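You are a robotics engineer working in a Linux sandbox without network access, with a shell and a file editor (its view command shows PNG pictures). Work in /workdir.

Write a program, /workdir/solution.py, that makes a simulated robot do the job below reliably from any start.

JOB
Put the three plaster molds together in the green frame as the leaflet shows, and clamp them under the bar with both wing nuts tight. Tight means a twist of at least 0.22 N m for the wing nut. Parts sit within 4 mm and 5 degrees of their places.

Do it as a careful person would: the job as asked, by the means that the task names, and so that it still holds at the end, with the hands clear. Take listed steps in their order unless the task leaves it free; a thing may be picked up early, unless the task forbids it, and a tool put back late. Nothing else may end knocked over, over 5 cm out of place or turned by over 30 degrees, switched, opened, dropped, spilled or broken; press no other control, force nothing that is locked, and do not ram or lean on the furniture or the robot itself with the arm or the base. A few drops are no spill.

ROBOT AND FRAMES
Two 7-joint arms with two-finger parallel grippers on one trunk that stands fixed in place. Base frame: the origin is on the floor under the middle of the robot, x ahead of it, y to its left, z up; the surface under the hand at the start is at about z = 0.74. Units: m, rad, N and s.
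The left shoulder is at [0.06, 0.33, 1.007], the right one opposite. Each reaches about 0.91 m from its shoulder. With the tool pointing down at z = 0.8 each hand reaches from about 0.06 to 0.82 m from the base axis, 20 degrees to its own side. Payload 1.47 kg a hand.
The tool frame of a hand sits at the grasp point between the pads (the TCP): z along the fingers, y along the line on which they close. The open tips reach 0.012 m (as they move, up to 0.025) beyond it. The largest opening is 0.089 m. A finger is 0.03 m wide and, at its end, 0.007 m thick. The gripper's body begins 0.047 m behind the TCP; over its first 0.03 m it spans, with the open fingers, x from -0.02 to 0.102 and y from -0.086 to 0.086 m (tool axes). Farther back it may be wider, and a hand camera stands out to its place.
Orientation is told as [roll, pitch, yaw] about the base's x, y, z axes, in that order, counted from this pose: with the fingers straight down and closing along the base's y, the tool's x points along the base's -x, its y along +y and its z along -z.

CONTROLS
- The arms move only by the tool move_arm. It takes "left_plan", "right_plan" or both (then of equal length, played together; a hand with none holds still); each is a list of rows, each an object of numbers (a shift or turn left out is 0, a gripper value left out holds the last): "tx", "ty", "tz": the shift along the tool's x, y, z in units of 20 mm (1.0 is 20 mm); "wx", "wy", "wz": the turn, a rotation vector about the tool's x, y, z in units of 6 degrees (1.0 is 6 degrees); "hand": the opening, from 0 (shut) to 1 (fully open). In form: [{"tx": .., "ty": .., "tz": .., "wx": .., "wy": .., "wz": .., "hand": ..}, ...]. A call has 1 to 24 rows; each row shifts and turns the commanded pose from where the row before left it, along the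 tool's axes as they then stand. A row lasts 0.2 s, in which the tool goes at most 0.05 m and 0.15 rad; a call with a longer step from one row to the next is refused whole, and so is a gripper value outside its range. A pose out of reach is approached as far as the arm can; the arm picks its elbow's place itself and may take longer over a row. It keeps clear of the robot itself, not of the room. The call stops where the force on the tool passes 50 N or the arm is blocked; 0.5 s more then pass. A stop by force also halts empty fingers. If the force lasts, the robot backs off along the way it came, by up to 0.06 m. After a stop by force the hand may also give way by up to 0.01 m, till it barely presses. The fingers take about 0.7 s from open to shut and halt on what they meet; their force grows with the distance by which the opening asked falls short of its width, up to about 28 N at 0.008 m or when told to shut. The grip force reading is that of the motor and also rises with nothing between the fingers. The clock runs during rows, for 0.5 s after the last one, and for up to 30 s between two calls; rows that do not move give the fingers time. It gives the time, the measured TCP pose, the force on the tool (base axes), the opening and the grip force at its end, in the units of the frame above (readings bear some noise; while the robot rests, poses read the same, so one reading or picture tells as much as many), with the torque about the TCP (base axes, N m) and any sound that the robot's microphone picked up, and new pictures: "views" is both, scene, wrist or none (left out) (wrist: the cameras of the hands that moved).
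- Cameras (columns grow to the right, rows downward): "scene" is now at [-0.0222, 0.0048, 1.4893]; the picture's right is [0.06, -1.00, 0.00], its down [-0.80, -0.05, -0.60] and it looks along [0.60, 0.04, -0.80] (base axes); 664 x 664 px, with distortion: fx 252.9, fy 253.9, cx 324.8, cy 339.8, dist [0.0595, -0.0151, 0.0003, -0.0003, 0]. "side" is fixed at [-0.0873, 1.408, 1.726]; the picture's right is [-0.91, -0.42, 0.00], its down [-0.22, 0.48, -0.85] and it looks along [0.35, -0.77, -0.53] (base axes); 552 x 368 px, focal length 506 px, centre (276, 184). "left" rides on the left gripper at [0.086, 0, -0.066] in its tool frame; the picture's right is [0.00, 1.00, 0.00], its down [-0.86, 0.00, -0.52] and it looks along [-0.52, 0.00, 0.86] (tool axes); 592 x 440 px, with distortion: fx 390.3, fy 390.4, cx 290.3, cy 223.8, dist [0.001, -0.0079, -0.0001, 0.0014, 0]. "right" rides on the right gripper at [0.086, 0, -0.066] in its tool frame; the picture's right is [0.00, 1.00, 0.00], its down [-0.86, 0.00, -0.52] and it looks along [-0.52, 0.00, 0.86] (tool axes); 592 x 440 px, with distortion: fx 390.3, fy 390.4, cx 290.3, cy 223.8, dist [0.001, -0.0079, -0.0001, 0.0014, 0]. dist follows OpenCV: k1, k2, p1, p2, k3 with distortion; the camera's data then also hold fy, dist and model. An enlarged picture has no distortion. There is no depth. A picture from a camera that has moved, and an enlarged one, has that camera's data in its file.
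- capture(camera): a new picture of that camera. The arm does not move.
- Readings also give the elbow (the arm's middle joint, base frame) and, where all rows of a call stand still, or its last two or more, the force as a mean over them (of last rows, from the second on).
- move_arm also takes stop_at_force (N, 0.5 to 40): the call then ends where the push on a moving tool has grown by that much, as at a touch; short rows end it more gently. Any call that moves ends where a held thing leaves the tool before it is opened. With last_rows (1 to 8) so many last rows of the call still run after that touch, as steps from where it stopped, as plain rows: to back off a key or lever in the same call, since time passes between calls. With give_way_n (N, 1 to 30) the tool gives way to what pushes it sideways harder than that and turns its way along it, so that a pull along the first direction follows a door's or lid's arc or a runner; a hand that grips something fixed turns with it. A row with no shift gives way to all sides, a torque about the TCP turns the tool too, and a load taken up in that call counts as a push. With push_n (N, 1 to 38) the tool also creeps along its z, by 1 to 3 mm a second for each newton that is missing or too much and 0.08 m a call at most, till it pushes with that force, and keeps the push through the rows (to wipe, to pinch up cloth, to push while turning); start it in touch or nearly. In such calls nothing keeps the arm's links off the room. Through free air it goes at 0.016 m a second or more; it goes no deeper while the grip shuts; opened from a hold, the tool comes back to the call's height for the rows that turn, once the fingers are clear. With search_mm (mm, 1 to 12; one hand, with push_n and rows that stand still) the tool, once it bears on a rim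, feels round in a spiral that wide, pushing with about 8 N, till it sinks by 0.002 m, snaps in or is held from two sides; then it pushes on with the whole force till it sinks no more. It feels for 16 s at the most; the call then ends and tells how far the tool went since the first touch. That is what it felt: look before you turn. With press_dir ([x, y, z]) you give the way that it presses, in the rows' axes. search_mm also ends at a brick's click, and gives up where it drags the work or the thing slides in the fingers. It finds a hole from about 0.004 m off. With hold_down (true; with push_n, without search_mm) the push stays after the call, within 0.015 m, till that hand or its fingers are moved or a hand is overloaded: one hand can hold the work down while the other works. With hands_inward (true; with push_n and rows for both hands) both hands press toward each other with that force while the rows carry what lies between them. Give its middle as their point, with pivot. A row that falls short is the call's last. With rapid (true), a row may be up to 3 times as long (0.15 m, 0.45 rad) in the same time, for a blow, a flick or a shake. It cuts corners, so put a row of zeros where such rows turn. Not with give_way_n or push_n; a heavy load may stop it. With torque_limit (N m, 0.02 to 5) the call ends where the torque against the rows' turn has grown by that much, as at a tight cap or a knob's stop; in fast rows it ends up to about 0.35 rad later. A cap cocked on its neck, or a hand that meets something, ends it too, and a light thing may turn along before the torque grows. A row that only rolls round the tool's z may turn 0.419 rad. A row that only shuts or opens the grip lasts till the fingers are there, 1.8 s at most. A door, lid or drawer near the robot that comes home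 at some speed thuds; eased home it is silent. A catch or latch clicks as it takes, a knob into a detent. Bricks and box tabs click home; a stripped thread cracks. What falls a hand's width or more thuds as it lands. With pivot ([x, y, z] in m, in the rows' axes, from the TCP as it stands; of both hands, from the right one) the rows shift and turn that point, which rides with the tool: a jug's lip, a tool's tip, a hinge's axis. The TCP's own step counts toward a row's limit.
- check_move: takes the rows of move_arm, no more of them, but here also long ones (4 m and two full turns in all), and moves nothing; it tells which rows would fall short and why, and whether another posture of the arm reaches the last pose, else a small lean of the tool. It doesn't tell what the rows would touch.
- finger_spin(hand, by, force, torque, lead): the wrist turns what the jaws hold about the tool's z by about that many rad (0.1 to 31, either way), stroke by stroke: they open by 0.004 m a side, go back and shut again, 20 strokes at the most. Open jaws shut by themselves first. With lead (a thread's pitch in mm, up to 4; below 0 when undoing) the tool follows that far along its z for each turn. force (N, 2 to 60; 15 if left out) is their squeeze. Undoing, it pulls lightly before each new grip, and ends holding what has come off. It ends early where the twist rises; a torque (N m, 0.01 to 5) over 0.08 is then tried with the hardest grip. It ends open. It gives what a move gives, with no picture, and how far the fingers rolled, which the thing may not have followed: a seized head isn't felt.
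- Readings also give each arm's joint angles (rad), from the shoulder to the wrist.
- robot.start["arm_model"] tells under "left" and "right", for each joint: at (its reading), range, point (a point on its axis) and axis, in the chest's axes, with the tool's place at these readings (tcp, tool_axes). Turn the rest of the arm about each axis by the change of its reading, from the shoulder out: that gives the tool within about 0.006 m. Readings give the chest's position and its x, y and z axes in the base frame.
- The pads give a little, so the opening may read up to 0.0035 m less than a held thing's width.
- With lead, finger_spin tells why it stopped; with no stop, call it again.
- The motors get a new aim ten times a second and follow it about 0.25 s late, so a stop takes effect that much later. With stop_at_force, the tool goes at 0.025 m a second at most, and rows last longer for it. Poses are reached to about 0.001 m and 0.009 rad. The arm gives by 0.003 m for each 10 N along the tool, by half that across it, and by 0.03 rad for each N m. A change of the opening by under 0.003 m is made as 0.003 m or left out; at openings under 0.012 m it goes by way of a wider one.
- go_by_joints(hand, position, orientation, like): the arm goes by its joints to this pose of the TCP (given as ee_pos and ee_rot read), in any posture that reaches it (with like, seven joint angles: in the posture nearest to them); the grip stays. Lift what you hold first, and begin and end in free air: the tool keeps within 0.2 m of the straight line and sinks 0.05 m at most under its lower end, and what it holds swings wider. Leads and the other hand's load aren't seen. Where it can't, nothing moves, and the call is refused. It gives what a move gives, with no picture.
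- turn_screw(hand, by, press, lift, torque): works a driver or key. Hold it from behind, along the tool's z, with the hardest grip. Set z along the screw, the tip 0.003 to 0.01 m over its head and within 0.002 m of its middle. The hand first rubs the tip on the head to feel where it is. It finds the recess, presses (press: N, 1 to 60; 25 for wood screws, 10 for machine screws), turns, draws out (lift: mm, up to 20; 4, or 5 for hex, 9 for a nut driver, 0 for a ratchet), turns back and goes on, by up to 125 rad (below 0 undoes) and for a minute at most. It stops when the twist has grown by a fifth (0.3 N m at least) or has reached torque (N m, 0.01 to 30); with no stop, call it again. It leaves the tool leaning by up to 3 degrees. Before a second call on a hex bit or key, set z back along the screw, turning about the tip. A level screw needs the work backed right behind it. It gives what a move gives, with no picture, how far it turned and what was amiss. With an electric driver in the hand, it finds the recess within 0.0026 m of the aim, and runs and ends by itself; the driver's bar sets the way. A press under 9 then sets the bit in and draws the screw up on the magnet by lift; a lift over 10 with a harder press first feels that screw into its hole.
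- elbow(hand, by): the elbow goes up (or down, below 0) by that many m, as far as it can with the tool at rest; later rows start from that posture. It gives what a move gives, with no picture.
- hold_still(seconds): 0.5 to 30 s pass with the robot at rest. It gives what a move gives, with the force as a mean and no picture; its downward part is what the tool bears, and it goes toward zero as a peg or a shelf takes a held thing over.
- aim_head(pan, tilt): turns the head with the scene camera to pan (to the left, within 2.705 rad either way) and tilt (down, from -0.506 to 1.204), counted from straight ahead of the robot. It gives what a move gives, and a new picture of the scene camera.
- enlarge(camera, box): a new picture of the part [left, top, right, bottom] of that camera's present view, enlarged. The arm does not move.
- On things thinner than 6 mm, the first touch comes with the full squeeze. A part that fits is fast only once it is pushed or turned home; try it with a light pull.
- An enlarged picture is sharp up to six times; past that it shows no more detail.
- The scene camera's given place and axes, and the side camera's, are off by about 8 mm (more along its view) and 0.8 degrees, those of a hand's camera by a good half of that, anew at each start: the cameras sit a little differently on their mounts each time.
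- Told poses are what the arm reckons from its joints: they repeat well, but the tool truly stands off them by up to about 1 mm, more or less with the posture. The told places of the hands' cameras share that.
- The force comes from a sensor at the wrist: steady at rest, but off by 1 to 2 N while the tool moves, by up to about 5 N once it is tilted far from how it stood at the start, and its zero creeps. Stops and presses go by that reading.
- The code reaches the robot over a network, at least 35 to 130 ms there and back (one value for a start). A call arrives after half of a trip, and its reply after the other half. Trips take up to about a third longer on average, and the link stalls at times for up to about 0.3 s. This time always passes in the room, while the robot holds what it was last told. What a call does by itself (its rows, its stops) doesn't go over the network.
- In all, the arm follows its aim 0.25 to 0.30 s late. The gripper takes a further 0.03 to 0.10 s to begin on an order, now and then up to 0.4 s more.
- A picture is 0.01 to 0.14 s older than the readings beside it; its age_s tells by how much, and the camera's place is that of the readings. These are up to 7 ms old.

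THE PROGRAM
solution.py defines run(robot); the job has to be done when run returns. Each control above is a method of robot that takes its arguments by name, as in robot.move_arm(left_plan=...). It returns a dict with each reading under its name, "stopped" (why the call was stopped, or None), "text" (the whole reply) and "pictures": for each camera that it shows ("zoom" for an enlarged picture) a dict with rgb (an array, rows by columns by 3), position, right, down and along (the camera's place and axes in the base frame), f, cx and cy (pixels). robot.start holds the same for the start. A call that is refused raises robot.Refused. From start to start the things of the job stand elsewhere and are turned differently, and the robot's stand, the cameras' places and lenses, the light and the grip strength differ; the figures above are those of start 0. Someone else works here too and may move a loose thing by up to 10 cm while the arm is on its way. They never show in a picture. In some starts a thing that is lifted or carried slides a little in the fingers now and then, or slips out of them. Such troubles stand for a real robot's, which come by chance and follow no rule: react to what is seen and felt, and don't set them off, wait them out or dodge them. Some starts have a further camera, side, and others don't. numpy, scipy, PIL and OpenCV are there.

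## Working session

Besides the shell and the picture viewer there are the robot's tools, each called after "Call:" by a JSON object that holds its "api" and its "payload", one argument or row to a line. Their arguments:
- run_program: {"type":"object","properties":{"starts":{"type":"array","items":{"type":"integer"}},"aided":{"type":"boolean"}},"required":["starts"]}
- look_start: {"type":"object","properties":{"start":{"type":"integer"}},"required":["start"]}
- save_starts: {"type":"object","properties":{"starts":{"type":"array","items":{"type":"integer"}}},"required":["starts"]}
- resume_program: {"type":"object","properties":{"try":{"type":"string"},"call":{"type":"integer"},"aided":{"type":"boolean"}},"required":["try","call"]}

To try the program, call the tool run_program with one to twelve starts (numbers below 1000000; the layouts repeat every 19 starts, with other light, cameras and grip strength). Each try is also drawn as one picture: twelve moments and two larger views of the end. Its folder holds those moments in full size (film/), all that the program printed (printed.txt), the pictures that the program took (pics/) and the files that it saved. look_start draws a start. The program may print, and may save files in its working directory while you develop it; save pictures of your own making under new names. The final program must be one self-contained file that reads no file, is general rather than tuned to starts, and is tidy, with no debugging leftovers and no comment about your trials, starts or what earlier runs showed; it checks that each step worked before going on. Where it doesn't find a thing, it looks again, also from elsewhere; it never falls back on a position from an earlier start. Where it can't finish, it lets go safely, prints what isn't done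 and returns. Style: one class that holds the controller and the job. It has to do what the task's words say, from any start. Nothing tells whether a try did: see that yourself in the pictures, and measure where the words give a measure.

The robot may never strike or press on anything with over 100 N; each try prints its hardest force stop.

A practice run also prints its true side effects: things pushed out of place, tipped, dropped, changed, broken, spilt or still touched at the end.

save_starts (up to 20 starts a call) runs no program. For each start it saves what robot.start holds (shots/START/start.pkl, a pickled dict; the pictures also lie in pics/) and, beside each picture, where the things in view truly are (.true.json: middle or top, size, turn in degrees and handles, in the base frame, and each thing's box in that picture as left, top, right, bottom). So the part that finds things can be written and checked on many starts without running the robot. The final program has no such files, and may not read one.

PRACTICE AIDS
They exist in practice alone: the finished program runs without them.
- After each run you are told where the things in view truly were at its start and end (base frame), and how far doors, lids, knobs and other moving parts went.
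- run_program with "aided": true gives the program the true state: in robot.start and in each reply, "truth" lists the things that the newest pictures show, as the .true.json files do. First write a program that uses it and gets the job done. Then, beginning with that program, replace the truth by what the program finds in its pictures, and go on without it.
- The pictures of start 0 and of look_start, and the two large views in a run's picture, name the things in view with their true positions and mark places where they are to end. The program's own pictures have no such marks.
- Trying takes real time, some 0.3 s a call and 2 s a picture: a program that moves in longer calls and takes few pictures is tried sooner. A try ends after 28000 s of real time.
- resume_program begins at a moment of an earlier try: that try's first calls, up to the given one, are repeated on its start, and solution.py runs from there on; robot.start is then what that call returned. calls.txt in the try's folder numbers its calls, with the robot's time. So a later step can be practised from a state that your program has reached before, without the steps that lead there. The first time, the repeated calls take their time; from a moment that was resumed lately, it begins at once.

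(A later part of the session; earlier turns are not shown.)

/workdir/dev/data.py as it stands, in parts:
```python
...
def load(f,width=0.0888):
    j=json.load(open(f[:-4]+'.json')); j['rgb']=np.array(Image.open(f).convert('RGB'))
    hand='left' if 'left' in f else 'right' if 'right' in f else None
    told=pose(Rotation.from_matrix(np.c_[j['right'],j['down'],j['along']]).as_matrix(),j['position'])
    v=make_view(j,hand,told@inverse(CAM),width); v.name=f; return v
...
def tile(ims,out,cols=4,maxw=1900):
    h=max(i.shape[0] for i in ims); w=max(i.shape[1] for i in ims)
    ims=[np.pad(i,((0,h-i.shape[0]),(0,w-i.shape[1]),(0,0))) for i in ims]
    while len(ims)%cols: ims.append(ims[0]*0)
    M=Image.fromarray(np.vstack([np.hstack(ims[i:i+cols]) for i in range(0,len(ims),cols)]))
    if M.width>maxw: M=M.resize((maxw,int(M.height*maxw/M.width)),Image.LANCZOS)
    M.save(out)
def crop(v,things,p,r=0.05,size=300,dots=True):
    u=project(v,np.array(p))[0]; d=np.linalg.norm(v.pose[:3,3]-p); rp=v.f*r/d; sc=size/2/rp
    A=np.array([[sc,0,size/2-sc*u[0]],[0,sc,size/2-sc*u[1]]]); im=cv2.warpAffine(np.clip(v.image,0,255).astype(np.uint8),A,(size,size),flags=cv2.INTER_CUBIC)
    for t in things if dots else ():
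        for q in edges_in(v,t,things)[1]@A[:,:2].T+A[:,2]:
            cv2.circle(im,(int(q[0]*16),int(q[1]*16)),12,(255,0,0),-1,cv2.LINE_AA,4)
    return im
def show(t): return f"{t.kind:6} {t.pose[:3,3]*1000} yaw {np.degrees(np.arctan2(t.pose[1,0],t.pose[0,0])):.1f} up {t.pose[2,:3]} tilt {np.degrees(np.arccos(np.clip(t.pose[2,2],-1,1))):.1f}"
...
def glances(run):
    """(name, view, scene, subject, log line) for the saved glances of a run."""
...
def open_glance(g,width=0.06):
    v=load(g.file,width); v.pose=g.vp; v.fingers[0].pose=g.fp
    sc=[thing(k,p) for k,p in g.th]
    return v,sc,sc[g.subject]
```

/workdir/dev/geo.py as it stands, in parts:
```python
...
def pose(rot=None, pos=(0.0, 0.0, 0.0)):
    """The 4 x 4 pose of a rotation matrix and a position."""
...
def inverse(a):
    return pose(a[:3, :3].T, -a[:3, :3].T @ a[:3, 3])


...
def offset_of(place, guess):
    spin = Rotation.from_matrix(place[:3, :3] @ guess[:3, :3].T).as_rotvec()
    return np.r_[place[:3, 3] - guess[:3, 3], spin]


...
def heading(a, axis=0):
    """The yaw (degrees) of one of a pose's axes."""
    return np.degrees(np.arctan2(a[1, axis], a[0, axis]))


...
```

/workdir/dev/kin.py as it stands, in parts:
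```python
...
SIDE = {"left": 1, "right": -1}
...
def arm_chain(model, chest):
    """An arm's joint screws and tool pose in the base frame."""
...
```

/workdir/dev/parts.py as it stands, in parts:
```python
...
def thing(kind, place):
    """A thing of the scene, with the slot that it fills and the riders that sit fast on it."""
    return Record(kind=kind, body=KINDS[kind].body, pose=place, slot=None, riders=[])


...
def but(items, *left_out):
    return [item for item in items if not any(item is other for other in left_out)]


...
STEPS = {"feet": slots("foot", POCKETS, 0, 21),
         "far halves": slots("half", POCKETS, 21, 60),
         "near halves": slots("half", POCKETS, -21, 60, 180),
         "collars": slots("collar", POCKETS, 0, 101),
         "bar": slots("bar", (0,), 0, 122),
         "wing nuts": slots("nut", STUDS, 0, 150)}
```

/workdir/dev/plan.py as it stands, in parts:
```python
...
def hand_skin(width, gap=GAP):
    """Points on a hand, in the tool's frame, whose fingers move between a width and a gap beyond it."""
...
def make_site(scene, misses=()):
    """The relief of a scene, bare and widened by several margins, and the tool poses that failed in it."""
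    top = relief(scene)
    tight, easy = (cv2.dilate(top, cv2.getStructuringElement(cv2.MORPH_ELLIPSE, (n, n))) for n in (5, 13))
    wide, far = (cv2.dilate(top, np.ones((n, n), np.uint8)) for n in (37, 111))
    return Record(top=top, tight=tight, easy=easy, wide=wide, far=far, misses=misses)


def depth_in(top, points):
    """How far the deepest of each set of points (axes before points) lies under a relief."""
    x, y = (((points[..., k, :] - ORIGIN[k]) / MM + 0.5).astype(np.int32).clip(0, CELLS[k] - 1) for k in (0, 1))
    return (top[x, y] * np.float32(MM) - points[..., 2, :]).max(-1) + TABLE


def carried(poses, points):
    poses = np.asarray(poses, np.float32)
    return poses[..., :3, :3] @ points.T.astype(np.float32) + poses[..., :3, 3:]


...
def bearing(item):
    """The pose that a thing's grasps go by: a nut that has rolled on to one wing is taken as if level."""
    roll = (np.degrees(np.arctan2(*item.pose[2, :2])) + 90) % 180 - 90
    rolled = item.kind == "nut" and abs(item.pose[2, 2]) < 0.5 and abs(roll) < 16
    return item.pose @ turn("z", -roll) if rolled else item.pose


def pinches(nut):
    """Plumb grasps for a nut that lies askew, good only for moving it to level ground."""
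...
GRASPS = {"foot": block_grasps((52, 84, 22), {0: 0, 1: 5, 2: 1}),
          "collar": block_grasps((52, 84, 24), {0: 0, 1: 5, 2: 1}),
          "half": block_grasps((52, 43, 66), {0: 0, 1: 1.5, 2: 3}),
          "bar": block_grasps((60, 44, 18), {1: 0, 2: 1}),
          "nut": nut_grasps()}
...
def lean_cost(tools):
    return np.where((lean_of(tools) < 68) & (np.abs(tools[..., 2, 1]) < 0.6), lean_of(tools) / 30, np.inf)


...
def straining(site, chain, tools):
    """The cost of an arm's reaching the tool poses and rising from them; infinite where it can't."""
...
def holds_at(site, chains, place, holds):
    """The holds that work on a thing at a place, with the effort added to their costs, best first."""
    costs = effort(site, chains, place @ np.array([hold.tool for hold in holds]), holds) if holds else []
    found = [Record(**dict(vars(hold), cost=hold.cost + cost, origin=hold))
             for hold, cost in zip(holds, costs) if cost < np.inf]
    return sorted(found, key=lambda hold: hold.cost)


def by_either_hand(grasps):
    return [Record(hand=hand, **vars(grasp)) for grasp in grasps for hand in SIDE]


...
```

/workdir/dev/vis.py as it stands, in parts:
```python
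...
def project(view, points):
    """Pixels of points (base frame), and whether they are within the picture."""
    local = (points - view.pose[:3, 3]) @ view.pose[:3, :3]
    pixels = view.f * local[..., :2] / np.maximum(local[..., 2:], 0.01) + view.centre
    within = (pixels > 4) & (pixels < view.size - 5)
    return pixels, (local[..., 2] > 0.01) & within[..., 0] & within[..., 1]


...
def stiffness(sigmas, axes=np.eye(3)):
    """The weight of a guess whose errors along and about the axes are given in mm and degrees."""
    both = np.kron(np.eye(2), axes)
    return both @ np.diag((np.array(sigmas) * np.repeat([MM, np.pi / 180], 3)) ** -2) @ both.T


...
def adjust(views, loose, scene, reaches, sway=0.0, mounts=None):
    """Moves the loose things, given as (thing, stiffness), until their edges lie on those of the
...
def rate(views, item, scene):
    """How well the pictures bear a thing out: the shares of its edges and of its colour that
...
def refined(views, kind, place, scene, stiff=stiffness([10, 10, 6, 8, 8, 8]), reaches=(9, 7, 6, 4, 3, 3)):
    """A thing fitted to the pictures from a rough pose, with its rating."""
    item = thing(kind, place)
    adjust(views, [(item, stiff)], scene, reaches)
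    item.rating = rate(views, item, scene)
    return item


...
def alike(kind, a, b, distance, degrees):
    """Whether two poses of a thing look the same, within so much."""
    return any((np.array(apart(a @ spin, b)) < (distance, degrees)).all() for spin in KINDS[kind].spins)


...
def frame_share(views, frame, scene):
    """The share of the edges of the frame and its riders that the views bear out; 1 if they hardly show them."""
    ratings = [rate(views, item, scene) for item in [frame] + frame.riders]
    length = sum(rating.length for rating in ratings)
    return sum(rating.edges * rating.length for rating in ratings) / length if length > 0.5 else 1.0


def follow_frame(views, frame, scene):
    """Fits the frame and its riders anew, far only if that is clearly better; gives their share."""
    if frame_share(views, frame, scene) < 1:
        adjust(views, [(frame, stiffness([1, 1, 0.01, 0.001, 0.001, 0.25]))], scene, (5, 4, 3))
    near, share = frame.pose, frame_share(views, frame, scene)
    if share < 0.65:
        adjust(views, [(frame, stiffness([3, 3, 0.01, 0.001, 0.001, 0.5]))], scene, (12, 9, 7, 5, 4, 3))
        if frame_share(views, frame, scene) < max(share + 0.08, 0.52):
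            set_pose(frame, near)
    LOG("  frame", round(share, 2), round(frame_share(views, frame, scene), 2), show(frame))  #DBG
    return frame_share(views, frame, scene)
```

View /workdir/runs/021_start44/film.png

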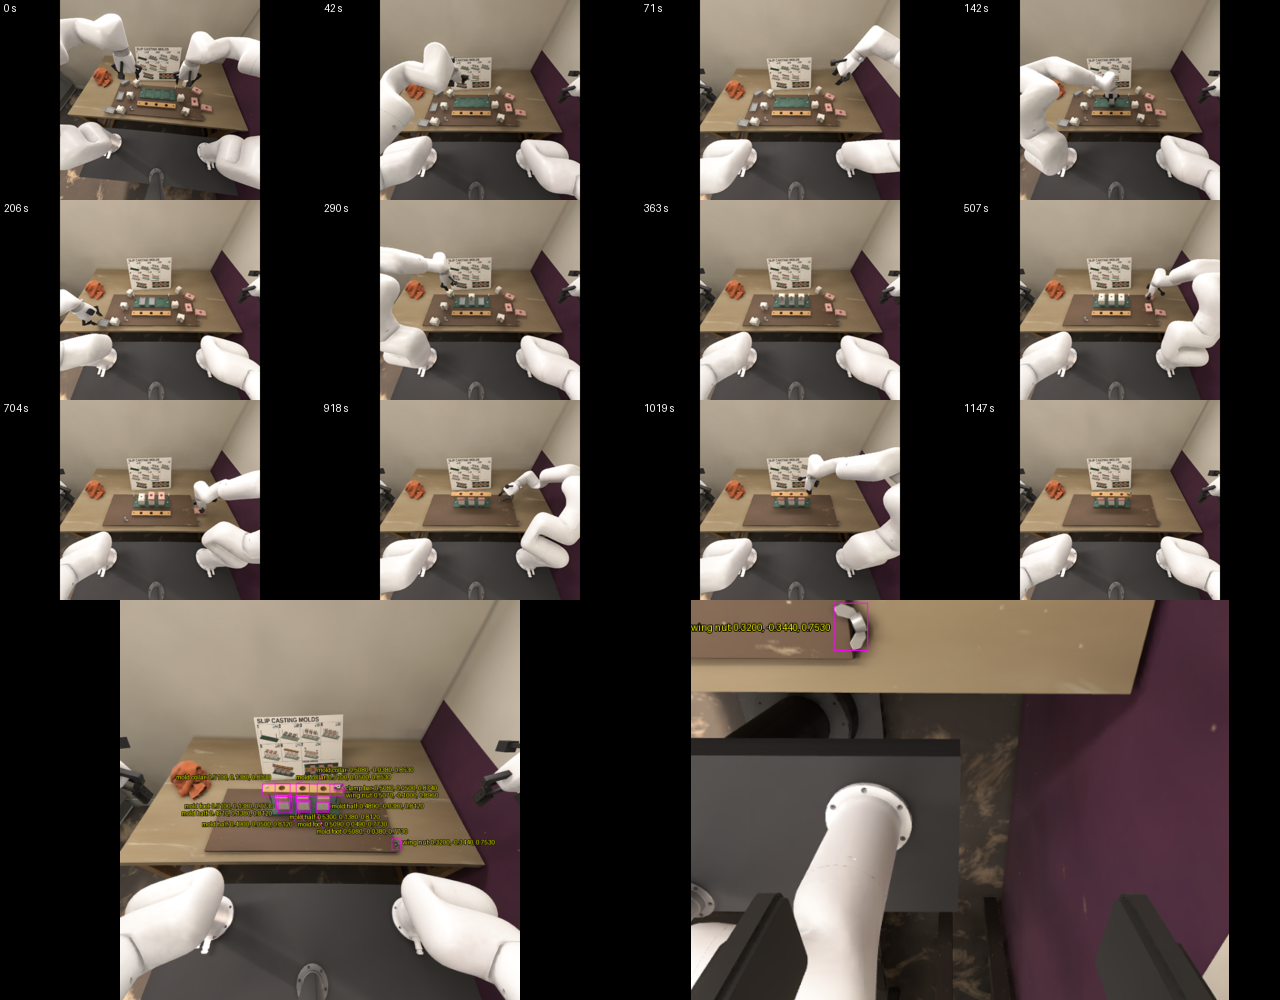

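```bash
cd /workdir/runs && ../dev/lg 021_start44 | awk '/t 4[5-9][0-9]\.|t 5/{p=1} p' | grep -v "depths\|poised\|  elbow" | head -150
```

```text
MOVE collar [581.6, -319.9, 764.0] yaw 146.8 tilt 0.0 right final 0.6 w 0.052  lean 0 0 to [ 0.509 -0.038  0.853] t 486.1
  g034  collar [581.4, -320.4, 764.0] yaw 146.8 tilt 0.0 e0.97 c0.78 l0.43 moved [-0.2 -0.4 -0.   0.   0.  -0. ] dz 0.1
  width 0.0521 0.052 [-0.3  0.4 -0.3]
  g035 held collar [508.3, -38.5, 866.2] yaw -90.2 tilt 0.6 e0.97 c0.98 l0.32 moved [-0.9 -0.5 -0.   0.1  0.6  0. ] dz 0.3
  aside [ 0.525 -0.195  0.764]
  g036 held collar [526.2, -196.2, 788.9] yaw 40.1 tilt 0.5 e0.96 c0.79 l0.32 moved [ 0.6 -1.4 -0.  -0.3 -0.4  0.1] dz 0.2
  stop stopped in row 11 (right hand): force [ 0.   0.4 -0.1] [-0.04  0.03 -0.02]
  down at [ 1.6 -0.7 -0.1]
  g037  collar [526.3, -195.4, 764.0] yaw 40.0 tilt 0.0 e0.98 c0.77 l0.43 moved [ 1.3 -0.4  0.  -0.  -0.  -0. ] dz -0.3
LOOK FOR [ 0.509 -0.038  0.853] [] t 530.0
MOVE collar [526.9, -195.4, 764.0] yaw 39.9 tilt 0.0 right final 0.5 w 0.052  lean 0 0 to [0.511 0.05  0.853] t 545.0
  g038  collar [526.6, -195.2, 764.0] yaw 40.0 tilt 0.0 e0.97 c0.45 l0.43 moved [-0.3  0.2 -0.   0.  -0.   0.1] dz 0.0
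  width 0.0521 0.052 [ 0.2 -0.1 -0.6]
  g039 held collar [509.1, 50.0, 866.5] yaw 90.0 tilt 0.7 e0.97 c0.76 l0.32 moved [-0.9 -0.6 -0.   0.   0.5  0. ] dz 0.5
  stop stopped in row 11 (right hand): force [0.  0.3 0.4] [-0.06  0.08 -0.01]
  height [ 0.6  0.3 -0.3  0.   0.3 -0.2]
  g040  collar [511.8, 49.8, 853.0] yaw 89.7 tilt 0.0 e0.98 c0.68 l0.43 moved [ 1.1 -0.   0.3 -0.  -0.3  0.1] dz -0.5
  misfit [2.2 0.  0.1]
MOVE collar [450.6, -285.3, 764.0] yaw 90.0 tilt 0.0 right final 0.8 w 0.052  lean 0 0 to [ 0.511 -0.039  0.853] t 580.1
  g041  collar [450.1, -285.1, 764.0] yaw 90.2 tilt 0.0 e0.98 c0.70 l0.43 moved [-0.5  0.2  0.   0.   0.   0.1] dz -0.2
  width 0.0521 0.052 [ 0.1  0.3 -0.2]
  g042 held collar [509.6, -39.1, 867.1] yaw 90.6 tilt 0.4 e0.96 c0.90 l0.32 moved [ 0.2 -0.5 -0.1  0.2  0.3  0.1] dz -0.1
  stop stopped in row 11 (right hand): force [0.  0.4 0.5] [-0.03  0.1  -0.01]
  height [ 0.2  0.3 -0.3 -0.1  0.  -0.1]
  g043  collar [511.0, -37.9, 853.0] yaw 90.1 tilt 0.0 e0.98 c0.35 l0.43 moved [ 0.3  0.3  0.3  0.1 -0.  -0. ] dz -0.4
  misfit [1.9 0.  0.4]
MOVE collar [401.5, -381.3, 758.6] yaw 174.6 tilt 8.4 right final 2.1 w 0.052  lean 8 0 to [0.511 0.139 0.853] t 610.5
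  neighbour nut [320.2, -345.3, 754.2] yaw -165.0 tilt 97.0 R0.37/0.86/0.26
  g044  collar [401.9, -381.0, 758.3] yaw 174.8 tilt 8.3 e0.96 c0.74 l0.44 moved [ 0.4  0.3 -0.3 -0.  -0.7  0.2] dz 0.1
  width 0.0521 0.052 [0.  0.1 0.2]
  stop stopped in row 7 (right hand): the held thing left the tool [0.2 0.6 0.3] [-0.09  0.05  0.  ]
  forget collar [401.9, -381.0, 758.3] yaw 174.8 tilt 8.3 R0.80/0.96/1.70
LOOK FOR [ 0.437 -0.368  0.872] ['collar'] t 632.5
  forget nut [319.6, -345.2, 755.4] yaw -164.2 tilt 92.0 R0.53/0.69/0.78
  found collar [414.1, -380.8, 758.3] yaw 7.5 tilt 7.9 R0.86/0.94/1.55
  found nut [318.6, -344.8, 751.8] yaw -161.2 tilt 78.1 R0.57/0.87/0.77
MOVE collar [414.1, -380.8, 758.3] yaw 7.5 tilt 7.9 right final 1.9 w 0.052  lean 8 0 to [0.511 0.139 0.853] t 650.8
  g045  collar [414.6, -380.8, 758.0] yaw 7.3 tilt 8.1 e0.96 c0.74 l0.43 moved [ 0.5  0.  -0.2  0.7 -2.1 -0.2] dz 0.3
  width 0.0521 0.052 [ 0.4 -0.3 -0.1]
  stop stopped in row 4 (right hand): the held thing left the tool [-0.5  0.8 -0.3] [-0.1  -0.04 -0.02]
  forget collar [414.6, -380.8, 758.0] yaw 7.3 tilt 8.1 R0.86/0.94/1.55
LOOK FOR [ 0.425 -0.364  0.867] ['collar'] t 675.1
  found collar [418.3, -376.8, 758.4] yaw -1.1 tilt 8.6 R0.80/0.94/1.54
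MOVE collar [418.3, -376.8, 758.4] yaw -1.1 tilt 8.6 right final 3.0 w 0.052  lean 21 30 to [0.511 0.139 0.853] t 695.0
  g046  collar [418.1, -377.1, 758.0] yaw -1.0 tilt 8.3 e0.95 c0.96 l0.38 moved [-0.1 -0.4 -0.4 -0.3  0.8  0.1] dz 0.6
  width 0.0521 0.052 [ 0.2 -0.2 -0.3]
  g047 held collar [509.1, 138.4, 867.4] yaw 89.9 tilt 1.7 e0.98 c0.34 l0.21 moved [-1.7 -0.3  0.2  0.   1.6  0.1] dz 1.3
  stop stopped in row 11 (right hand): force [-0.8  0.7  0.8] [-0.12  0.01 -0.07]
  height [-0.2 -0.2 -0.   0.1 -0.1 -0.1]
  g048  collar [511.1, 137.3, 853.0] yaw 89.9 tilt 0.0 e0.98 c0.19 l0.38 moved [ 0.7 -0.6 -0.  -0.1  0.1 -0.1] dz 0.0
  misfit [1.1 0.  0.1]
MOVE bar [389.4, 49.4, 761.0] yaw -89.8 tilt 0.0 right final 0.8 w 0.044  lean 0 0 to [0.51  0.049 0.874] t 728.6
  g049  bar [390.0, 49.8, 761.0] yaw -89.8 tilt 0.0 e0.99 c0.88 l0.78 moved [ 0.6  0.4  0.   0.  -0.  -0. ] dz 0.4
  width 0.044 0.044 [-0.1  0.1  0.2]
  g050 held bar [509.4, 48.4, 910.1] yaw -90.5 tilt 0.4 e0.97 c0.41 l0.27 moved [ 0.1 -0.4  0.   0.3 -0.  -0.1] dz 0.6
  stop stopped in row 11 (right hand): force [-0.1  0.6  0. ] [-0.05  0.05 -0.02]
  height [-0.2 -0.4 -0.   0.  -0.   0.1]
  g051  bar [509.5, 49.7, 874.0] yaw -90.0 tilt 0.0 e0.98 c0.69 l0.76 moved [-0.1  0.7 -0.  -0.   0.   0.1] dz 0.3
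  misfit [0.6 0.  0.2]
MOVE nut [336.1, 261.1, 759.2] yaw 39.7 tilt 119.0 left park 8.5 w 0.046  lean 19 2 to [0.53 0.35 0.76] t 760.4
  g052  nut [335.8, 262.1, 759.2] yaw 40.2 tilt 119.0 e0.75 c0.60 l0.24 moved [-0.2  1.   0.  -0.  -0.   0.5] dz -0.4
  stop stopped in row 12 (left hand): force [-1.  -0.9  0. ] [ 0.18 -0.12 -0.06]
  floor at -2.6 2.2
  width 0.0459 0.046 [ 0.7 -0.4  0.1]
  g053 held nut [528.9, 348.4, 784.2] yaw 179.6 tilt 94.4 e0.86 c0.50 l0.23 moved [-0.9 -1.1  0.   3.1  0.1 -0.6] dz 1.1
  stop stopped in row 11 (left hand): force [-0.4  0.  -0.7] [ 0.03 -0.08 -0.01]
  down at [-0.7 -1.9 -0. ]
  g054  nut [527.7, 349.7, 759.9] yaw 177.9 tilt 97.3 e0.78 c0.72 l0.24 moved [ -2.3  -0.3  -0.2  -0.2 -11.5  -2.1] dz -1.3
MOVE nut [527.7, 349.7, 759.9] yaw 177.9 tilt 97.3 left park 5.5 w 0.046  lean 14 66 to [ 0.535 -0.185  0.767] t 806.8
  g055  nut [527.8, 349.8, 759.9] yaw 177.9 tilt 97.3 e0.74 c0.70 l0.26 moved [ 0.1  0.1  0.   0.   0.  -0. ] dz -0.6
  stop stopped in row 12 (left hand): force [-0.7  0.2  1.3] [ 0.01 -0.05  0.  ]
  floor at -4.4 2.3
  width 0.0456 0.046 [0.5 0.4 1.8]
  g056 held nut [532.7, -185.2, 792.7] yaw 90.7 tilt 26.4 e0.85 c0.56 l0.24 moved [-0.8 -0.4  0.  -5.5  1.4 -9.4] dz 0.5
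  stop stopped in row 11 (left hand): force [ 1.1  0.9 -1.9] [ 0.01 -0.18 -0.12]
  down at [-2.7 -1.3 -0.8]
  g057  nut [526.0, -187.3, 764.0] yaw 92.1 tilt 0.0 e0.85 c0.58 l0.21 moved [ -6.3  -1.   -2.    5.9 -25.7   2.6] dz 0.8
MOVE nut [526.0, -187.3, 764.0] yaw 92.1 tilt 0.0 right final 0.3 w 0.0033  lean 0 0 to [ 0.509 -0.1    0.902] t 843.9
  g058  nut [527.3, -188.2, 764.0] yaw 92.0 tilt 0.0 e0.87 c0.78 l0.26 moved [ 1.3 -0.9  0.  -0.   0.  -0.1] dz 0.9
  width 0.004 0.0033 [ 0.1  0.1 -0.4]
  stop stopped in row 12 (right hand): the held thing left the tool [-0.4  0.8 -0.5] [-0.11 -0.03  0.  ]
  forget nut [527.3, -188.2, 764.0] yaw 92.0 tilt 0.0 R0.70/0.90/1.26
LOOK FOR [ 0.529 -0.164  0.91 ] ['nut'] t 880.9
  found nut [532.5, -222.3, 759.2] yaw 27.0 tilt 119.0 R0.70/0.90/0.78
MOVE nut [532.5, -222.3, 759.2] yaw 27.0 tilt 119.0 right park 8.3 w 0.046  lean 54 31 to [ 0.53  -0.22   0.767] t 897.7
  g059  nut [531.7, -222.0, 759.2] yaw 27.4 tilt 119.0 e0.91 c0.83 l0.25 moved [-0.8  0.3  0.  -0.   0.   0.4] dz 0.2
  stop stopped in row 11 (right hand): force [-0.5  1.7  0.7] [-0.16 -0.01  0.07]
  floor at -0.1 1.4
  width 0.0459 0.046 [ 0.8 -0.4 -0.8]
  g060 held nut [530.0, -220.5, 791.8] yaw -140.1 tilt 33.7 e0.88 c0.53 l0.22 moved [ 0.9 -1.6  0.  -2.   2.7 -0.2] dz -0.2
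  stop stopped in row 11 (right hand): force [0.  1.1 0.2] [-0.13  0.01  0.06]
  down at [ 0.5 -1.1  0.8]
  g061  nut [535.3, -229.1, 764.0] yaw -142.8 tilt 0.0 e0.83 c0.43 l0.25 moved [ 5.3 -9.1  0.   0.  -0.  -2.8] dz 0.4
MOVE nut [535.3, -229.1, 764.0] yaw -142.8 tilt 0.0 right final 0.4 w 0.0033  lean 0 0 to [ 0.508 -0.099  0.902] t 942.9
  g062  nut [535.2, -228.5, 764.0] yaw -143.1 tilt 0.0 e0.79 c0.85 l0.25 moved [-0.2  0.6 -0.  -0.   0.  -0.2] dz 0.3
  width 0.004 0.0033 [ 0.4 -0.5 -0.5]
  g063 held nut [509.3, -100.0, 913.9] yaw -62.9 tilt 0.1 e0.85 c0.21 l0.05 moved [ 0.4 -1.3  0.  -0.1 -0.   0.1] dz 1.1
  stop stopped in row 9 (right hand): force [0.7 0.4 0.2] [-0.07  0.02 -0.02]
  height [ 1.  -1.  -0.3 -0.1 -0.4  0.1]
  pull -3.5 [0.1 0.1 0. ]
  pull -1.8 [0.1 0.1 0. ]
  pull 1.5 [0.1 0.1 0. ]
  pull 3.2 [0.1 0.1 0. ]
  pull 4.8 [0.  0.1 0. ]
  off 3.6 0.38
  g064  nut [507.2, -100.6, 895.3] yaw 117.6 tilt 0.6 e0.84 c0.79 l0.26 moved [-0.5  1.3  0.  -0.   0.   0.2] dz 1.2
SURVEY t 1051.8
  off 2.3 0.52
  off 2.4 0.52
END t 1147.2
```

```bash
cd /workdir/runs && grep -n -A7 "saved g034" 021_start44/log.txt | cut -c1-200;  grep -n -A12 "pull 4.8" 021_start44/log.txt | cut -c1-200; awk '/^SURVEY t 1051/{p=1} p' 021_start44/log.txt | grep -v STATE | grep -i "nut" | cut -c1-200; sed -n '/MOVE collar .581.6/,/LOOK FOR/p' 021_start44/log.txt | cut -c1-200;  sed -n '/LOOK FOR . 0.509/,/MOVE/p' 021_start44/log.txt | cut -c1-200
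```

```text
200:  saved g034
201-  depths [-8.0, -8.0, -8.0]
202-  width 0.0521 0.052 [-0.3  0.4 -0.3]
203-  frame 0.34 0.34 frame [508.7, 50.0, 752.0] yaw -90.5 tilt 0.0
204-  glance held collar [508.3, -38.5, 866.2] yaw -90.2 tilt 0.6 e0.97 c0.98 l0.32 moved [-0.9 -0.5 -0.   0.1  0.6  0. ] dz 0.3
205-  saved g035
206-  aside [ 0.525 -0.195  0.764]
207-  frame 1.0 1.0 frame [508.7, 50.0, 752.0] yaw -90.5 tilt 0.0
388:  pull 4.8 [0.  0.1 0. ]
389-  regrip 0.004 [ 2.5  1.8 -0.1] [-0.04  0.01  0.02] [ 0.5083 -0.0995  0.93  ]
390-  regrip 0.004 [ 2.3 -0.9 -0.1] [-0.11  0.   -0.02] [ 0.5077 -0.1003  0.9284]
391-  regrip 0.004 [ 1.2 -0.4 -0.4] [-0.1   0.01  0.01] [ 0.5078 -0.1001  0.9275]
392-  regrip 0.004 [ 0.4  0.2 -0.3] [-0.13  0.03 -0.02] [ 0.5078 -0.1001  0.926 ]
393-  regrip 0.004 [ 0.5 -0.1 -0.2] [-0.1   0.    0.04] [ 0.5075 -0.1002  0.925 ]
394-  regrip 0.004 [-0.6  0.8 -0.4] [-0.06  0.06 -0.03] [ 0.5076 -0.1001  0.9235]
395-  regrip 0.004 [-0.2  0.2  0.5] [-0.1   0.08  0.  ] [ 0.5069 -0.1001  0.9226]
396-  regrip 0.004 [0.1 0.6 2.4] [-0.03  0.09  0.  ] [ 0.5076 -0.0991  0.9228]
397-  off 3.6 0.38
398-  frame 0.46 0.63 frame [507.6, 49.2, 752.0] yaw -90.6 tilt 0.0
399-  glance  nut [507.2, -100.6, 895.3] yaw 117.6 tilt 0.6 e0.84 c0.79 l0.26 moved [-0.5  1.3  0.  -0.   0.   0.2] dz 1.2
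400-  saved g064
  revise nut [320.0, -344.5, 753.8] yaw -162.2 tilt 72.2 R0.59/0.85/1.23
MOVE collar [581.6, -319.9, 764.0] yaw 146.8 tilt 0.0 right final 0.6 w 0.052  lean 0 0 to [ 0.509 -0.038  0.853] t 486.1
  glance  collar [581.4, -320.4, 764.0] yaw 146.8 tilt 0.0 e0.97 c0.78 l0.43 moved [-0.2 -0.4 -0.   0.   0.  -0. ] dz 0.1
  saved g034
  depths [-8.0, -8.0, -8.0]
  width 0.0521 0.052 [-0.3  0.4 -0.3]
  frame 0.34 0.34 frame [508.7, 50.0, 752.0] yaw -90.5 tilt 0.0
  glance held collar [508.3, -38.5, 866.2] yaw -90.2 tilt 0.6 e0.97 c0.98 l0.32 moved [-0.9 -0.5 -0.   0.1  0.6  0. ] dz 0.3
  saved g035
  aside [ 0.525 -0.195  0.764]
  frame 1.0 1.0 frame [508.7, 50.0, 752.0] yaw -90.5 tilt 0.0
  glance held collar [526.2, -196.2, 788.9] yaw 40.1 tilt 0.5 e0.96 c0.79 l0.32 moved [ 0.6 -1.4 -0.  -0.3 -0.4  0.1] dz 0.2
  saved g036
  stop stopped in row 11 (right hand): force [ 0.   0.4 -0.1] [-0.04  0.03 -0.02]
  down at [ 1.6 -0.7 -0.1]
  frame 1.0 1.0 frame [508.7, 50.0, 752.0] yaw -90.5 tilt 0.0
  glance  collar [526.3, -195.4, 764.0] yaw 40.0 tilt 0.0 e0.98 c0.77 l0.43 moved [ 1.3 -0.4  0.  -0.  -0.  -0. ] dz -0.3
  saved g037
LOOK FOR [ 0.509 -0.038  0.853] [] t 530.0
LOOK FOR [ 0.509 -0.038  0.853] [] t 530.0
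  frame 0.57 0.57 frame [509.3, 50.1, 752.0] yaw -90.4 tilt 0.0
  revise bar [389.3, 49.4, 761.0] yaw -89.9 tilt 1.0 R0.93/0.63/3.06
  revise collar [527.0, -195.9, 763.2] yaw 39.9 tilt 0.5 R0.92/0.91/1.30
  revise collar [450.4, -287.2, 763.4] yaw 89.7 tilt 1.5 R0.88/1.00/0.56
  revise half [532.3, -37.9, 812.3] yaw -89.6 tilt 0.2 R0.74/0.91/1.52
  revise half [532.2, 49.9, 812.5] yaw -89.8 tilt 0.1 R0.79/0.97/1.44
  revise half [489.6, 49.4, 812.6] yaw 90.2 tilt 0.6 R0.75/0.96/1.51
  revise half [489.8, 138.0, 812.5] yaw 90.0 tilt 0.1 R0.75/0.93/0.52
  revise half [489.7, -38.3, 812.3] yaw 90.6 tilt 0.2 R0.74/0.91/1.69
  revise half [531.9, 138.1, 812.5] yaw -89.7 tilt 0.1 R0.79/0.92/0.62
MOVE collar [526.9, -195.4, 764.0] yaw 39.9 tilt 0.0 right final 0.5 w 0.052  lean 0 0 to [0.511 0.05  0.853] t 545.0
```

```bash
cd /workdir/runs && cat ../dev/data.py ../dev/b3.py; ls 021_start44/pics | tail -20 | tr '\n' ' '
```

```text
import sys,json,glob,pickle,time
sys.path.insert(0,'/workdir/dev')
from vis import *
from kin import *
from PIL import Image
cv2.setNumThreads(1)
np.set_printoptions(suppress=True,precision=2,linewidth=160)
CAM=pose(Rotation.from_matrix(np.array([[0,1,0],[-0.8561,0,-0.5167],[-0.5167,0,0.8561]]).T).as_matrix(),(0.086,0,-0.066))
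def load(f,width=0.0888):
    j=json.load(open(f[:-4]+'.json')); j['rgb']=np.array(Image.open(f).convert('RGB'))
    hand='left' if 'left' in f else 'right' if 'right' in f else None
    told=pose(Rotation.from_matrix(np.c_[j['right'],j['down'],j['along']]).as_matrix(),j['position'])
    v=make_view(j,hand,told@inverse(CAM),width); v.name=f; return v
RUNS={int(d.split('start')[1]):d for d in glob.glob('/workdir/runs/01[012]_start*')}
def survey(s): return [load(f) for f in sorted(glob.glob(RUNS[s]+'/pics/*.png')) if '/000_' not in f and 'scene' not in f]
KIND={'mold frame':'frame','clamp bar':'bar','mold foot':'foot','mold half':'half','mold collar':'collar','wing nut':'nut'}
def truth(s):
    th={}
    for c in ['scene','left','right','side']:
        try: d=json.load(open(f'/workdir/shots/{s%19}/pics/000_{c}.true.json'))
        except: continue
        for t in d['things']: th[(t['name'],tuple(t['centre']))]=t
    out=[(KIND[t['name']],np.array(t['centre']),t['yaw'],t['tilt']) for t in th.values() if t['name'] in KIND]
    bar=[o for o in out if o[0]=='bar'][0]
    return [o for o in out if o[0]!='frame']+[('frame',bar[1]+(0.12,0,-0.009),-90,0)]
def overlay(v,things,sc=1,col=(255,0,0)):
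    im=cv2.resize(np.clip(v.image,0,255).astype(np.uint8),None,fx=sc,fy=sc,interpolation=cv2.INTER_CUBIC)
    for t in things:
        for u in (edges_in(v,t,things)[1]+0.5)*sc-0.5:
            cv2.circle(im,(int(u[0]*16),int(u[1]*16)),10,col,-1,cv2.LINE_AA,4)
    return im
def tile(ims,out,cols=4,maxw=1900):
    h=max(i.shape[0] for i in ims); w=max(i.shape[1] for i in ims)
    ims=[np.pad(i,((0,h-i.shape[0]),(0,w-i.shape[1]),(0,0))) for i in ims]
    while len(ims)%cols: ims.append(ims[0]*0)
    M=Image.fromarray(np.vstack([np.hstack(ims[i:i+cols]) for i in range(0,len(ims),cols)]))
    if M.width>maxw: M=M.resize((maxw,int(M.height*maxw/M.width)),Image.LANCZOS)
    M.save(out)
def crop(v,things,p,r=0.05,size=300,dots=True):
    u=project(v,np.array(p))[0]; d=np.linalg.norm(v.pose[:3,3]-p); rp=v.f*r/d; sc=size/2/rp
    A=np.array([[sc,0,size/2-sc*u[0]],[0,sc,size/2-sc*u[1]]]); im=cv2.warpAffine(np.clip(v.image,0,255).astype(np.uint8),A,(size,size),flags=cv2.INTER_CUBIC)
    for t in things if dots else ():
        for q in edges_in(v,t,things)[1]@A[:,:2].T+A[:,2]:
            cv2.circle(im,(int(q[0]*16),int(q[1]*16)),12,(255,0,0),-1,cv2.LINE_AA,4)
    return im
def show(t): return f"{t.kind:6} {t.pose[:3,3]*1000} yaw {np.degrees(np.arctan2(t.pose[1,0],t.pose[0,0])):.1f} up {t.pose[2,:3]} tilt {np.degrees(np.arccos(np.clip(t.pose[2,2],-1,1))):.1f}"
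import builtins
builtins.LOG=lambda *a: None
builtins.SAVE=lambda *a: None
builtins.show=show
import re
def glances(run):
    """(name, view, scene, subject, log line) for the saved glances of a run."""
    pics=[(f[:-5]+'.png',json.load(open(f))) for f in glob.glob(run+'/pics/*.json') if re.search(r'_(left|right)\.json',f)]
    pics.sort(key=lambda p:int(p[0].split('/')[-1].split('_')[0]))
    L=open(run+'/log.txt').read().split('\n'); out={}; k=0
    for i,l in enumerate(L):
        if l.startswith('  saved'):
            n=l.split()[1]; told,vp,fp,th=pickle.load(open(f'{run}/{n}.pkl','rb'))
            while np.linalg.norm(np.array(pics[k][1]['position'])-told[:3,3])>1e-4: k+=1
            line=[x for x in L[max(0,i-4):i] if x.startswith('  glance')][-1]; p=np.array(eval(re.search(r'\[.*?\]',line).group()))/1000
            out[n]=Record(file=pics[k][0],vp=vp,fp=fp,th=th,subject=int(np.argmin([np.linalg.norm(q[:3,3]-p) for _,q in th])),line=line); k+=1
    return out
def open_glance(g,width=0.06):
    v=load(g.file,width); v.pose=g.vp; v.fingers[0].pose=g.fp
    sc=[thing(k,p) for k,p in g.th]
    return v,sc,sc[g.subject]
from data import *
run=sys.argv[1]; G=glances(run); ims=[]
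r=float(sys.argv[2])
for n in sys.argv[3:]:
    v,sc,it=open_glance(G['g%03d'%int(n)])
    ims.append(np.vstack([crop(v,sc,it.pose[:3,3],r,310,False),crop(v,sc,it.pose[:3,3],r,310)]))
tile(ims,'/tmp/m2.png',6)
531_left.json 531_left.png 534_left.json 534_left.png 536_left.json 536_left.png 538_left.json 538_left.png 544_right.json 544_right.png 546_right.json 546_right.png 550_right.json 550_right.png 553_right.json 553_right.png 555_right.json 555_right.png 557_right.json 557_right.png 
```

```bash
cd /workdir/dev && ./py -c "
from data import *
ims=[np.array(Image.open('/workdir/runs/021_start44/g%03d.jpg'%n)) for n in (35,39,42,64)]
tile(ims,'/tmp/m2.png',2)
"; for s in 41 42 43 44; do grep "^  frame" ../runs/021_start$s/log.txt | awk '$3<0.6{printf "%s ",$3}'; echo; done
```

```text
0.5 0.51 0.58 0.52 0.57 
0.57 0.54 0.54 0.59 0.52 0.58 0.52 0.52 0.56 0.57 0.57 0.55 0.58 0.58 0.59 
0.59 0.39 0.52 0.57 0.58 0.56 0.47 0.49 0.5 0.48 0.54 0.59 0.57 0.54 0.53 0.49 0.54 0.53 
0.59 0.51 0.57 0.59 0.56 0.59 0.52 0.55 0.51 0.34 0.57 0.53 0.55 0.54 0.53 0.55 0.59 0.5 
```

View /tmp/m2.png

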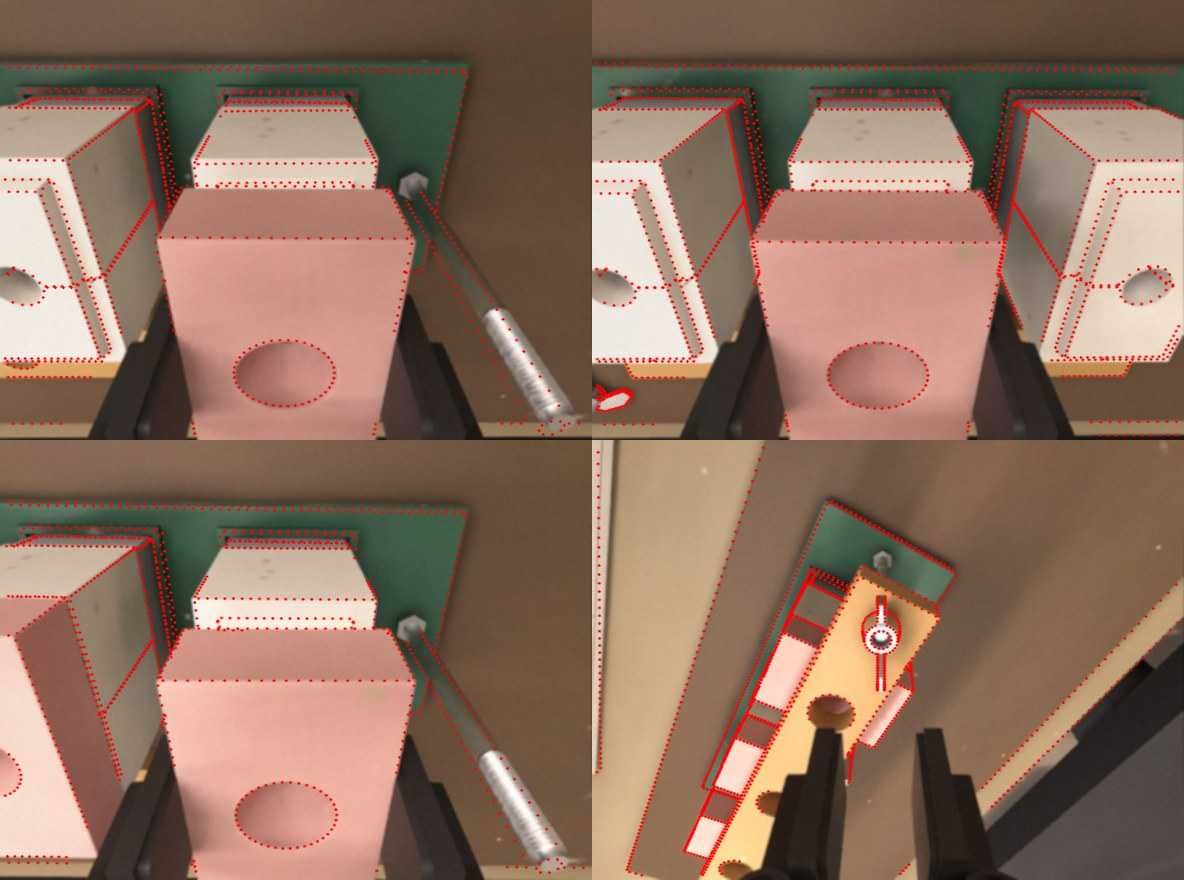

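```bash
cd /workdir/dev && cat > /tmp/t10.py <<'EOF'
from data import *
from parts import *
def riders(sc):
    fr=sc[0]
    for t in sc:
        for kind,places in STEPS.values():
            for s in places:
                if kind==t.kind and alike(kind,fr.pose@s,t.pose,0.005 if kind!='nut' else 0.012,5 if kind!='nut' else 180): t.slot=s
    fr.riders=[t for t in sc if t.slot is not None]
if __name__=='__main__':
  for run,names in (('021_start44',['g035','g039','g042']),):
    G=glances('/workdir/runs/'+run)
    for n in names:
        v,sc,it=open_glance(G[n],0.052); riders(sc); fr=sc[0]; p0=fr.pose
        print(n,round(frame_share([v],fr,sc),2),[(t.kind,round(rate([v],t,sc).edges,2),round(rate([v],t,sc).length,2)) for t in [fr]+fr.riders])
        adjust([v], [(fr, stiffness([3, 3, 0.01, 0.001, 0.001, 0.5]))], sc, (12, 9, 7, 5, 4, 3))
        print('  wide',round(frame_share([v],fr,sc),2),offset_of(fr.pose,p0)*np.repeat([1000,57.3],3))
        print('  ',[(t.kind,round(rate([v],t,sc).edges,2)) for t in [fr]+fr.riders])
        for t in [fr]+fr.riders:
            if rate([v],t,sc).length>0.1:
                f=refined([v],t.kind,t.pose,but(sc,t),stiffness([3,3,0.01,0.001,0.001,1])); print('     ',t.kind,round(f.rating.edges,2),(offset_of(f.pose,t.pose)*np.repeat([1000,57.3],3))[[0,1,5]], (inverse(fr.pose@(t.slot if t.slot is not None else np.eye(4)))@t.pose)[:2,3]*1000)
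EOF
./py /tmp/t10.py; grep "misfit" ../runs/021_start44/log.txt | tr '\n' ' '; grep mounts ../runs/021_start4?/log.txt
```

```text
g035 0.34 [('frame', np.float64(0.32), 1.38), ('foot', np.float64(0.0), 0.0), ('foot', np.float64(0.4), 0.18), ('half', np.float64(0.18), 0.21), ('half', np.float64(0.41), 0.4), ('foot', np.float64(0.03), 0.05), ('half', np.float64(0.52), 0.29), ('half', np.float64(0.0), 0.0), ('half', np.float64(0.0), 0.0), ('half', np.float64(0.0), 0.0)]
  wide 0.51 [ 0.9   0.47  0.   -0.   -0.    0.42]
   [('frame', np.float64(0.37)), ('foot', np.float64(0.0)), ('foot', np.float64(0.55)), ('half', np.float64(0.82)), ('half', np.float64(0.78)), ('foot', np.float64(0.17)), ('half', np.float64(0.56)), ('half', np.float64(0.0)), ('half', np.float64(0.0)), ('half', np.float64(0.0))]
      frame 0.61 [ 0.58 -1.09  0.25] [0. 0.]
      foot 0.92 [ 0.85 -1.09  0.49] [-0.32  0.1 ]
      half 0.91 [ 0.04 -0.21 -0.55] [0.03 1.71]
      half 0.87 [-0.21  0.01 -0.34] [0.14 1.78]
      half 0.71 [-1.1   0.17 -0.25] [-0.78 -1.42]
g039 0.55 [('frame', np.float64(0.54), 1.49), ('foot', np.float64(0.59), 0.23), ('foot', np.float64(0.79), 0.05), ('half', np.float64(0.5), 0.45), ('half', np.float64(0.86), 0.23), ('foot', np.float64(0.4), 0.23), ('half', np.float64(0.0), 0.0), ('half', np.float64(0.44), 0.33), ('half', np.float64(0.39), 0.42), ('half', np.float64(0.75), 0.41)]
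  wide 0.55 [ 0.02 -0.19  0.   -0.   -0.   -0.05]
   [('frame', np.float64(0.53)), ('foot', np.float64(0.6)), ('foot', np.float64(0.8)), ('half', np.float64(0.57)), ('half', np.float64(0.86)), ('foot', np.float64(0.4)), ('half', np.float64(0.0)), ('half', np.float64(0.39)), ('half', np.float64(0.47)), ('half', np.float64(0.72))]
      frame 0.58 [0.73 0.   0.17] [0. 0.]
      foot 0.6 [-0.38 -0.19  0.38] [-0.57  0.13]
      half 0.76 [-0.45 -0.54  0.05] [-0.24  2.66]
      half 0.88 [0.17 0.16 0.07] [0.32 1.6 ]
      foot 0.81 [ 1.52 -0.98  0.53] [ 0.09 -0.45]
      half 0.54 [-1.08  0.41 -0.15] [ 0.17 -0.87]
      half 0.72 [-1.17 -0.48 -0.3 ] [-0.53 -1.99]
      half 0.77 [ 0.09  0.27 -0.45] [-0.59  1.03]
g042 0.54 [('frame', np.float64(0.45), 1.38), ('collar', np.float64(0.83), 0.24), ('foot', np.float64(0.0), 0.0), ('foot', np.float64(0.57), 0.16), ('half', np.float64(0.74), 0.23), ('half', np.float64(0.59), 0.27), ('foot', np.float64(0.12), 0.05), ('half', np.float64(0.6), 0.12), ('half', np.float64(0.0), 0.0), ('half', np.float64(0.0), 0.0), ('half', np.float64(0.0), 0.0)]
  wide 0.54 [ 0.33  0.43  0.   -0.   -0.    0.09]
   [('frame', np.float64(0.45)), ('collar', np.float64(0.7)), ('foot', np.float64(0.0)), ('foot', np.float64(0.58)), ('half', np.float64(0.56)), ('half', np.float64(0.79)), ('foot', np.float64(0.2)), ('half', np.float64(0.65)), ('half', np.float64(0.0)), ('half', np.float64(0.0)), ('half', np.float64(0.0))]
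      frame 0.63 [ 0.53 -0.62  0.35] [0. 0.]
      collar 0.87 [-0.61 -0.13 -0.  ] [-0.13  2.17]
      foot 0.75 [-0.18  1.67 -0.01] [-0.32  0.1 ]
      half 0.88 [-0.7  -0.02 -0.19] [-0.09  2.48]
      half 0.88 [-0.08  0.43 -0.15] [0.32 1.6 ]
      half 0.83 [-1.45  0.39 -0.35] [-0.62 -1.55]
  misfit [0.8 0.  0.1]   misfit [0.4 0.  0.2]   misfit [0.6 0.  0.1]   misfit [0.4 0.  0.1]   misfit [0.3 0.  0.1]   misfit [0.6 0.  0.3]   misfit [0.8 0.  0.1]   misfit [2.  0.  0.1]   misfit [0.6 0.  0.5]   misfit [2.2 0.  0.1]   misfit [1.9 0.  0.4]   misfit [1.1 0.  0.1]   misfit [0.6 0.  0.2] ../runs/021_start41/log.txt:mounts {'left': array([ 0.6,  4.5,  1.4, -7.3,  2.9,  4.4]), 'right': array([  2.4,   1.3,  -3.3,  -6.1,   5.6, -10.4])}
../runs/021_start42/log.txt:mounts {'left': array([-3.4, -4.8, -1.6, -0. , -3.6, -8.3]), 'right': array([-2.9, -6. , -1.8,  3. ,  9.2,  5.5])}
../runs/021_start43/log.txt:mounts {'left': array([ 2.4, -3.6,  0.8,  7.5, -8.1, -0.5]), 'right': array([-1.3,  2.4,  4.9,  5. ,  9.7,  0.1])}
../runs/021_start44/log.txt:mounts {'left': array([-2.1,  1.8, -0.9,  2.9, -3.5,  2.1]), 'right': array([ 0.1, -2.7,  6.9,  1.1,  4.9, -3.7])}
```

```bash
cd /workdir/dev && sed -i 's/max(share + 0.08, 0.52)/max(share + 0.08, 0.45)/' vis.py && cat > /tmp/k2.py <<'EOF'
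from data import *
from plan import *
def state(run):
    s=int(run.split('start')[1])%19
    st=pickle.load(open('/workdir/shots/%d/start.pkl'%s,'rb'))
    chest = pose(np.array(st["chest axes"]).T, st["chest position"])
    chains={h:arm_chain(st['arm_model'][h],chest) for h in SIDE}
    L=[l for l in open('/workdir/runs/%s/log.txt'%run) if l.startswith('STATE')][0]
    mounts,sc=eval(L[6:]); return chains,{h:np.array(m) for h,m in mounts.items()},[thing(k,np.array(p)) for k,p in sc]
def last_views(run,mounts,n=12):
    fs=sorted([f for f in glob.glob('/workdir/runs/%s/pics/*.png'%run) if 'scene' not in f],key=lambda f:int(f.split('/')[-1].split('_')[0]))[-n:]
    vs=[load(f) for f in fs]
    for v in vs: v.pose=v.told@mounts[v.hand]
    return vs
EOF
cat > /tmp/t11.py <<'EOF'
exec(open('/tmp/k2.py').read())
chains,mounts,sc=state('021_start44')
nut=[t for t in sc if t.kind=='nut' and t.pose[2,3]<0.8][0]; print(show(nut)); print(nut.pose); print(show(sc[1]))
vs=[v for v in last_views('021_start44',mounts) if project(v,nut.pose[:3,3])[1]]
tile([np.vstack([crop(v,sc,nut.pose[:3,3],0.04,310,False),crop(v,sc,nut.pose[:3,3],0.04,310)]) for v in vs],'/tmp/m2.png',6)
site=make_site(but(sc,nut))
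for name,gr in (('std',GRASPS['nut']),('pinch',pinches(nut))):
    hs=by_either_hand(gr); tools=bearing(nut)@np.array([h.tool for h in hs])
    print(name,len(hs),'lean ok',np.isfinite(lean_cost(tools)).sum(),'holds',len(holds_at(site,chains,bearing(nut),hs)))
for g in pinches(nut):
    t=(bearing(nut)@g.tool)[None]
    print(g.width,g.cost,t[0,:3,3].round(4),round(heading(t[0],1)),'depth %.1f'%(1000*depth_in(site.tight,carried(t,hand_skin(g.width)))[0]),straining(site,chains['right'],t))
EOF
./py /tmp/t11.py
```

```text
nut    [ 319.72 -345.    752.67] yaw -162.2 up [-0.09  0.95  0.31] tilt 72.2
[[-0.95  0.01 -0.32  0.32]
 [-0.3  -0.32  0.9  -0.34]
 [-0.09  0.95  0.31  0.75]
 [ 0.    0.    0.    1.  ]]
board  [449.73  50.89 752.  ] yaw -89.9 up [ 0. -0.  1.] tilt 0.0
std 4324 lean ok 1680 holds 0
pinch 32 lean ok 32 holds 0
0.046 4.3 [ 0.32 -0.34  0.76] 18 depth 10.5 [1.67]
0.046 4.9 [ 0.32 -0.34  0.77] 18 depth 7.5 [1.66]
0.046 5.5 [ 0.32 -0.34  0.77] 18 depth 4.5 [1.66]
0.046 6.1 [ 0.32 -0.34  0.77] 18 depth 1.5 [1.66]
0.046 4.3 [ 0.32 -0.34  0.76] -162 depth 10.5 [1.66]
0.046 4.9 [ 0.32 -0.34  0.77] -162 depth 7.5 [1.66]
0.046 5.5 [ 0.32 -0.34  0.77] -162 depth 4.5 [1.66]
0.046 6.1 [ 0.32 -0.34  0.77] -162 depth 1.5 [1.66]
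0.026 6.3 [ 0.31 -0.35  0.77] -70 depth 10.5 [1.75]
0.026 6.9 [ 0.31 -0.35  0.77] -70 depth 7.5 [1.75]
0.026 7.5 [ 0.31 -0.35  0.77] -70 depth 4.5 [1.75]
0.026 8.1 [ 0.31 -0.35  0.78] -70 depth 1.5 [1.74]
0.026 6.3 [ 0.31 -0.35  0.77] 110 depth 10.5 [1.75]
0.026 6.9 [ 0.31 -0.35  0.77] 110 depth 7.5 [1.75]
0.026 7.5 [ 0.31 -0.35  0.77] 110 depth 4.5 [1.75]
0.026 8.1 [ 0.31 -0.35  0.78] 110 depth 1.5 [1.74]
```

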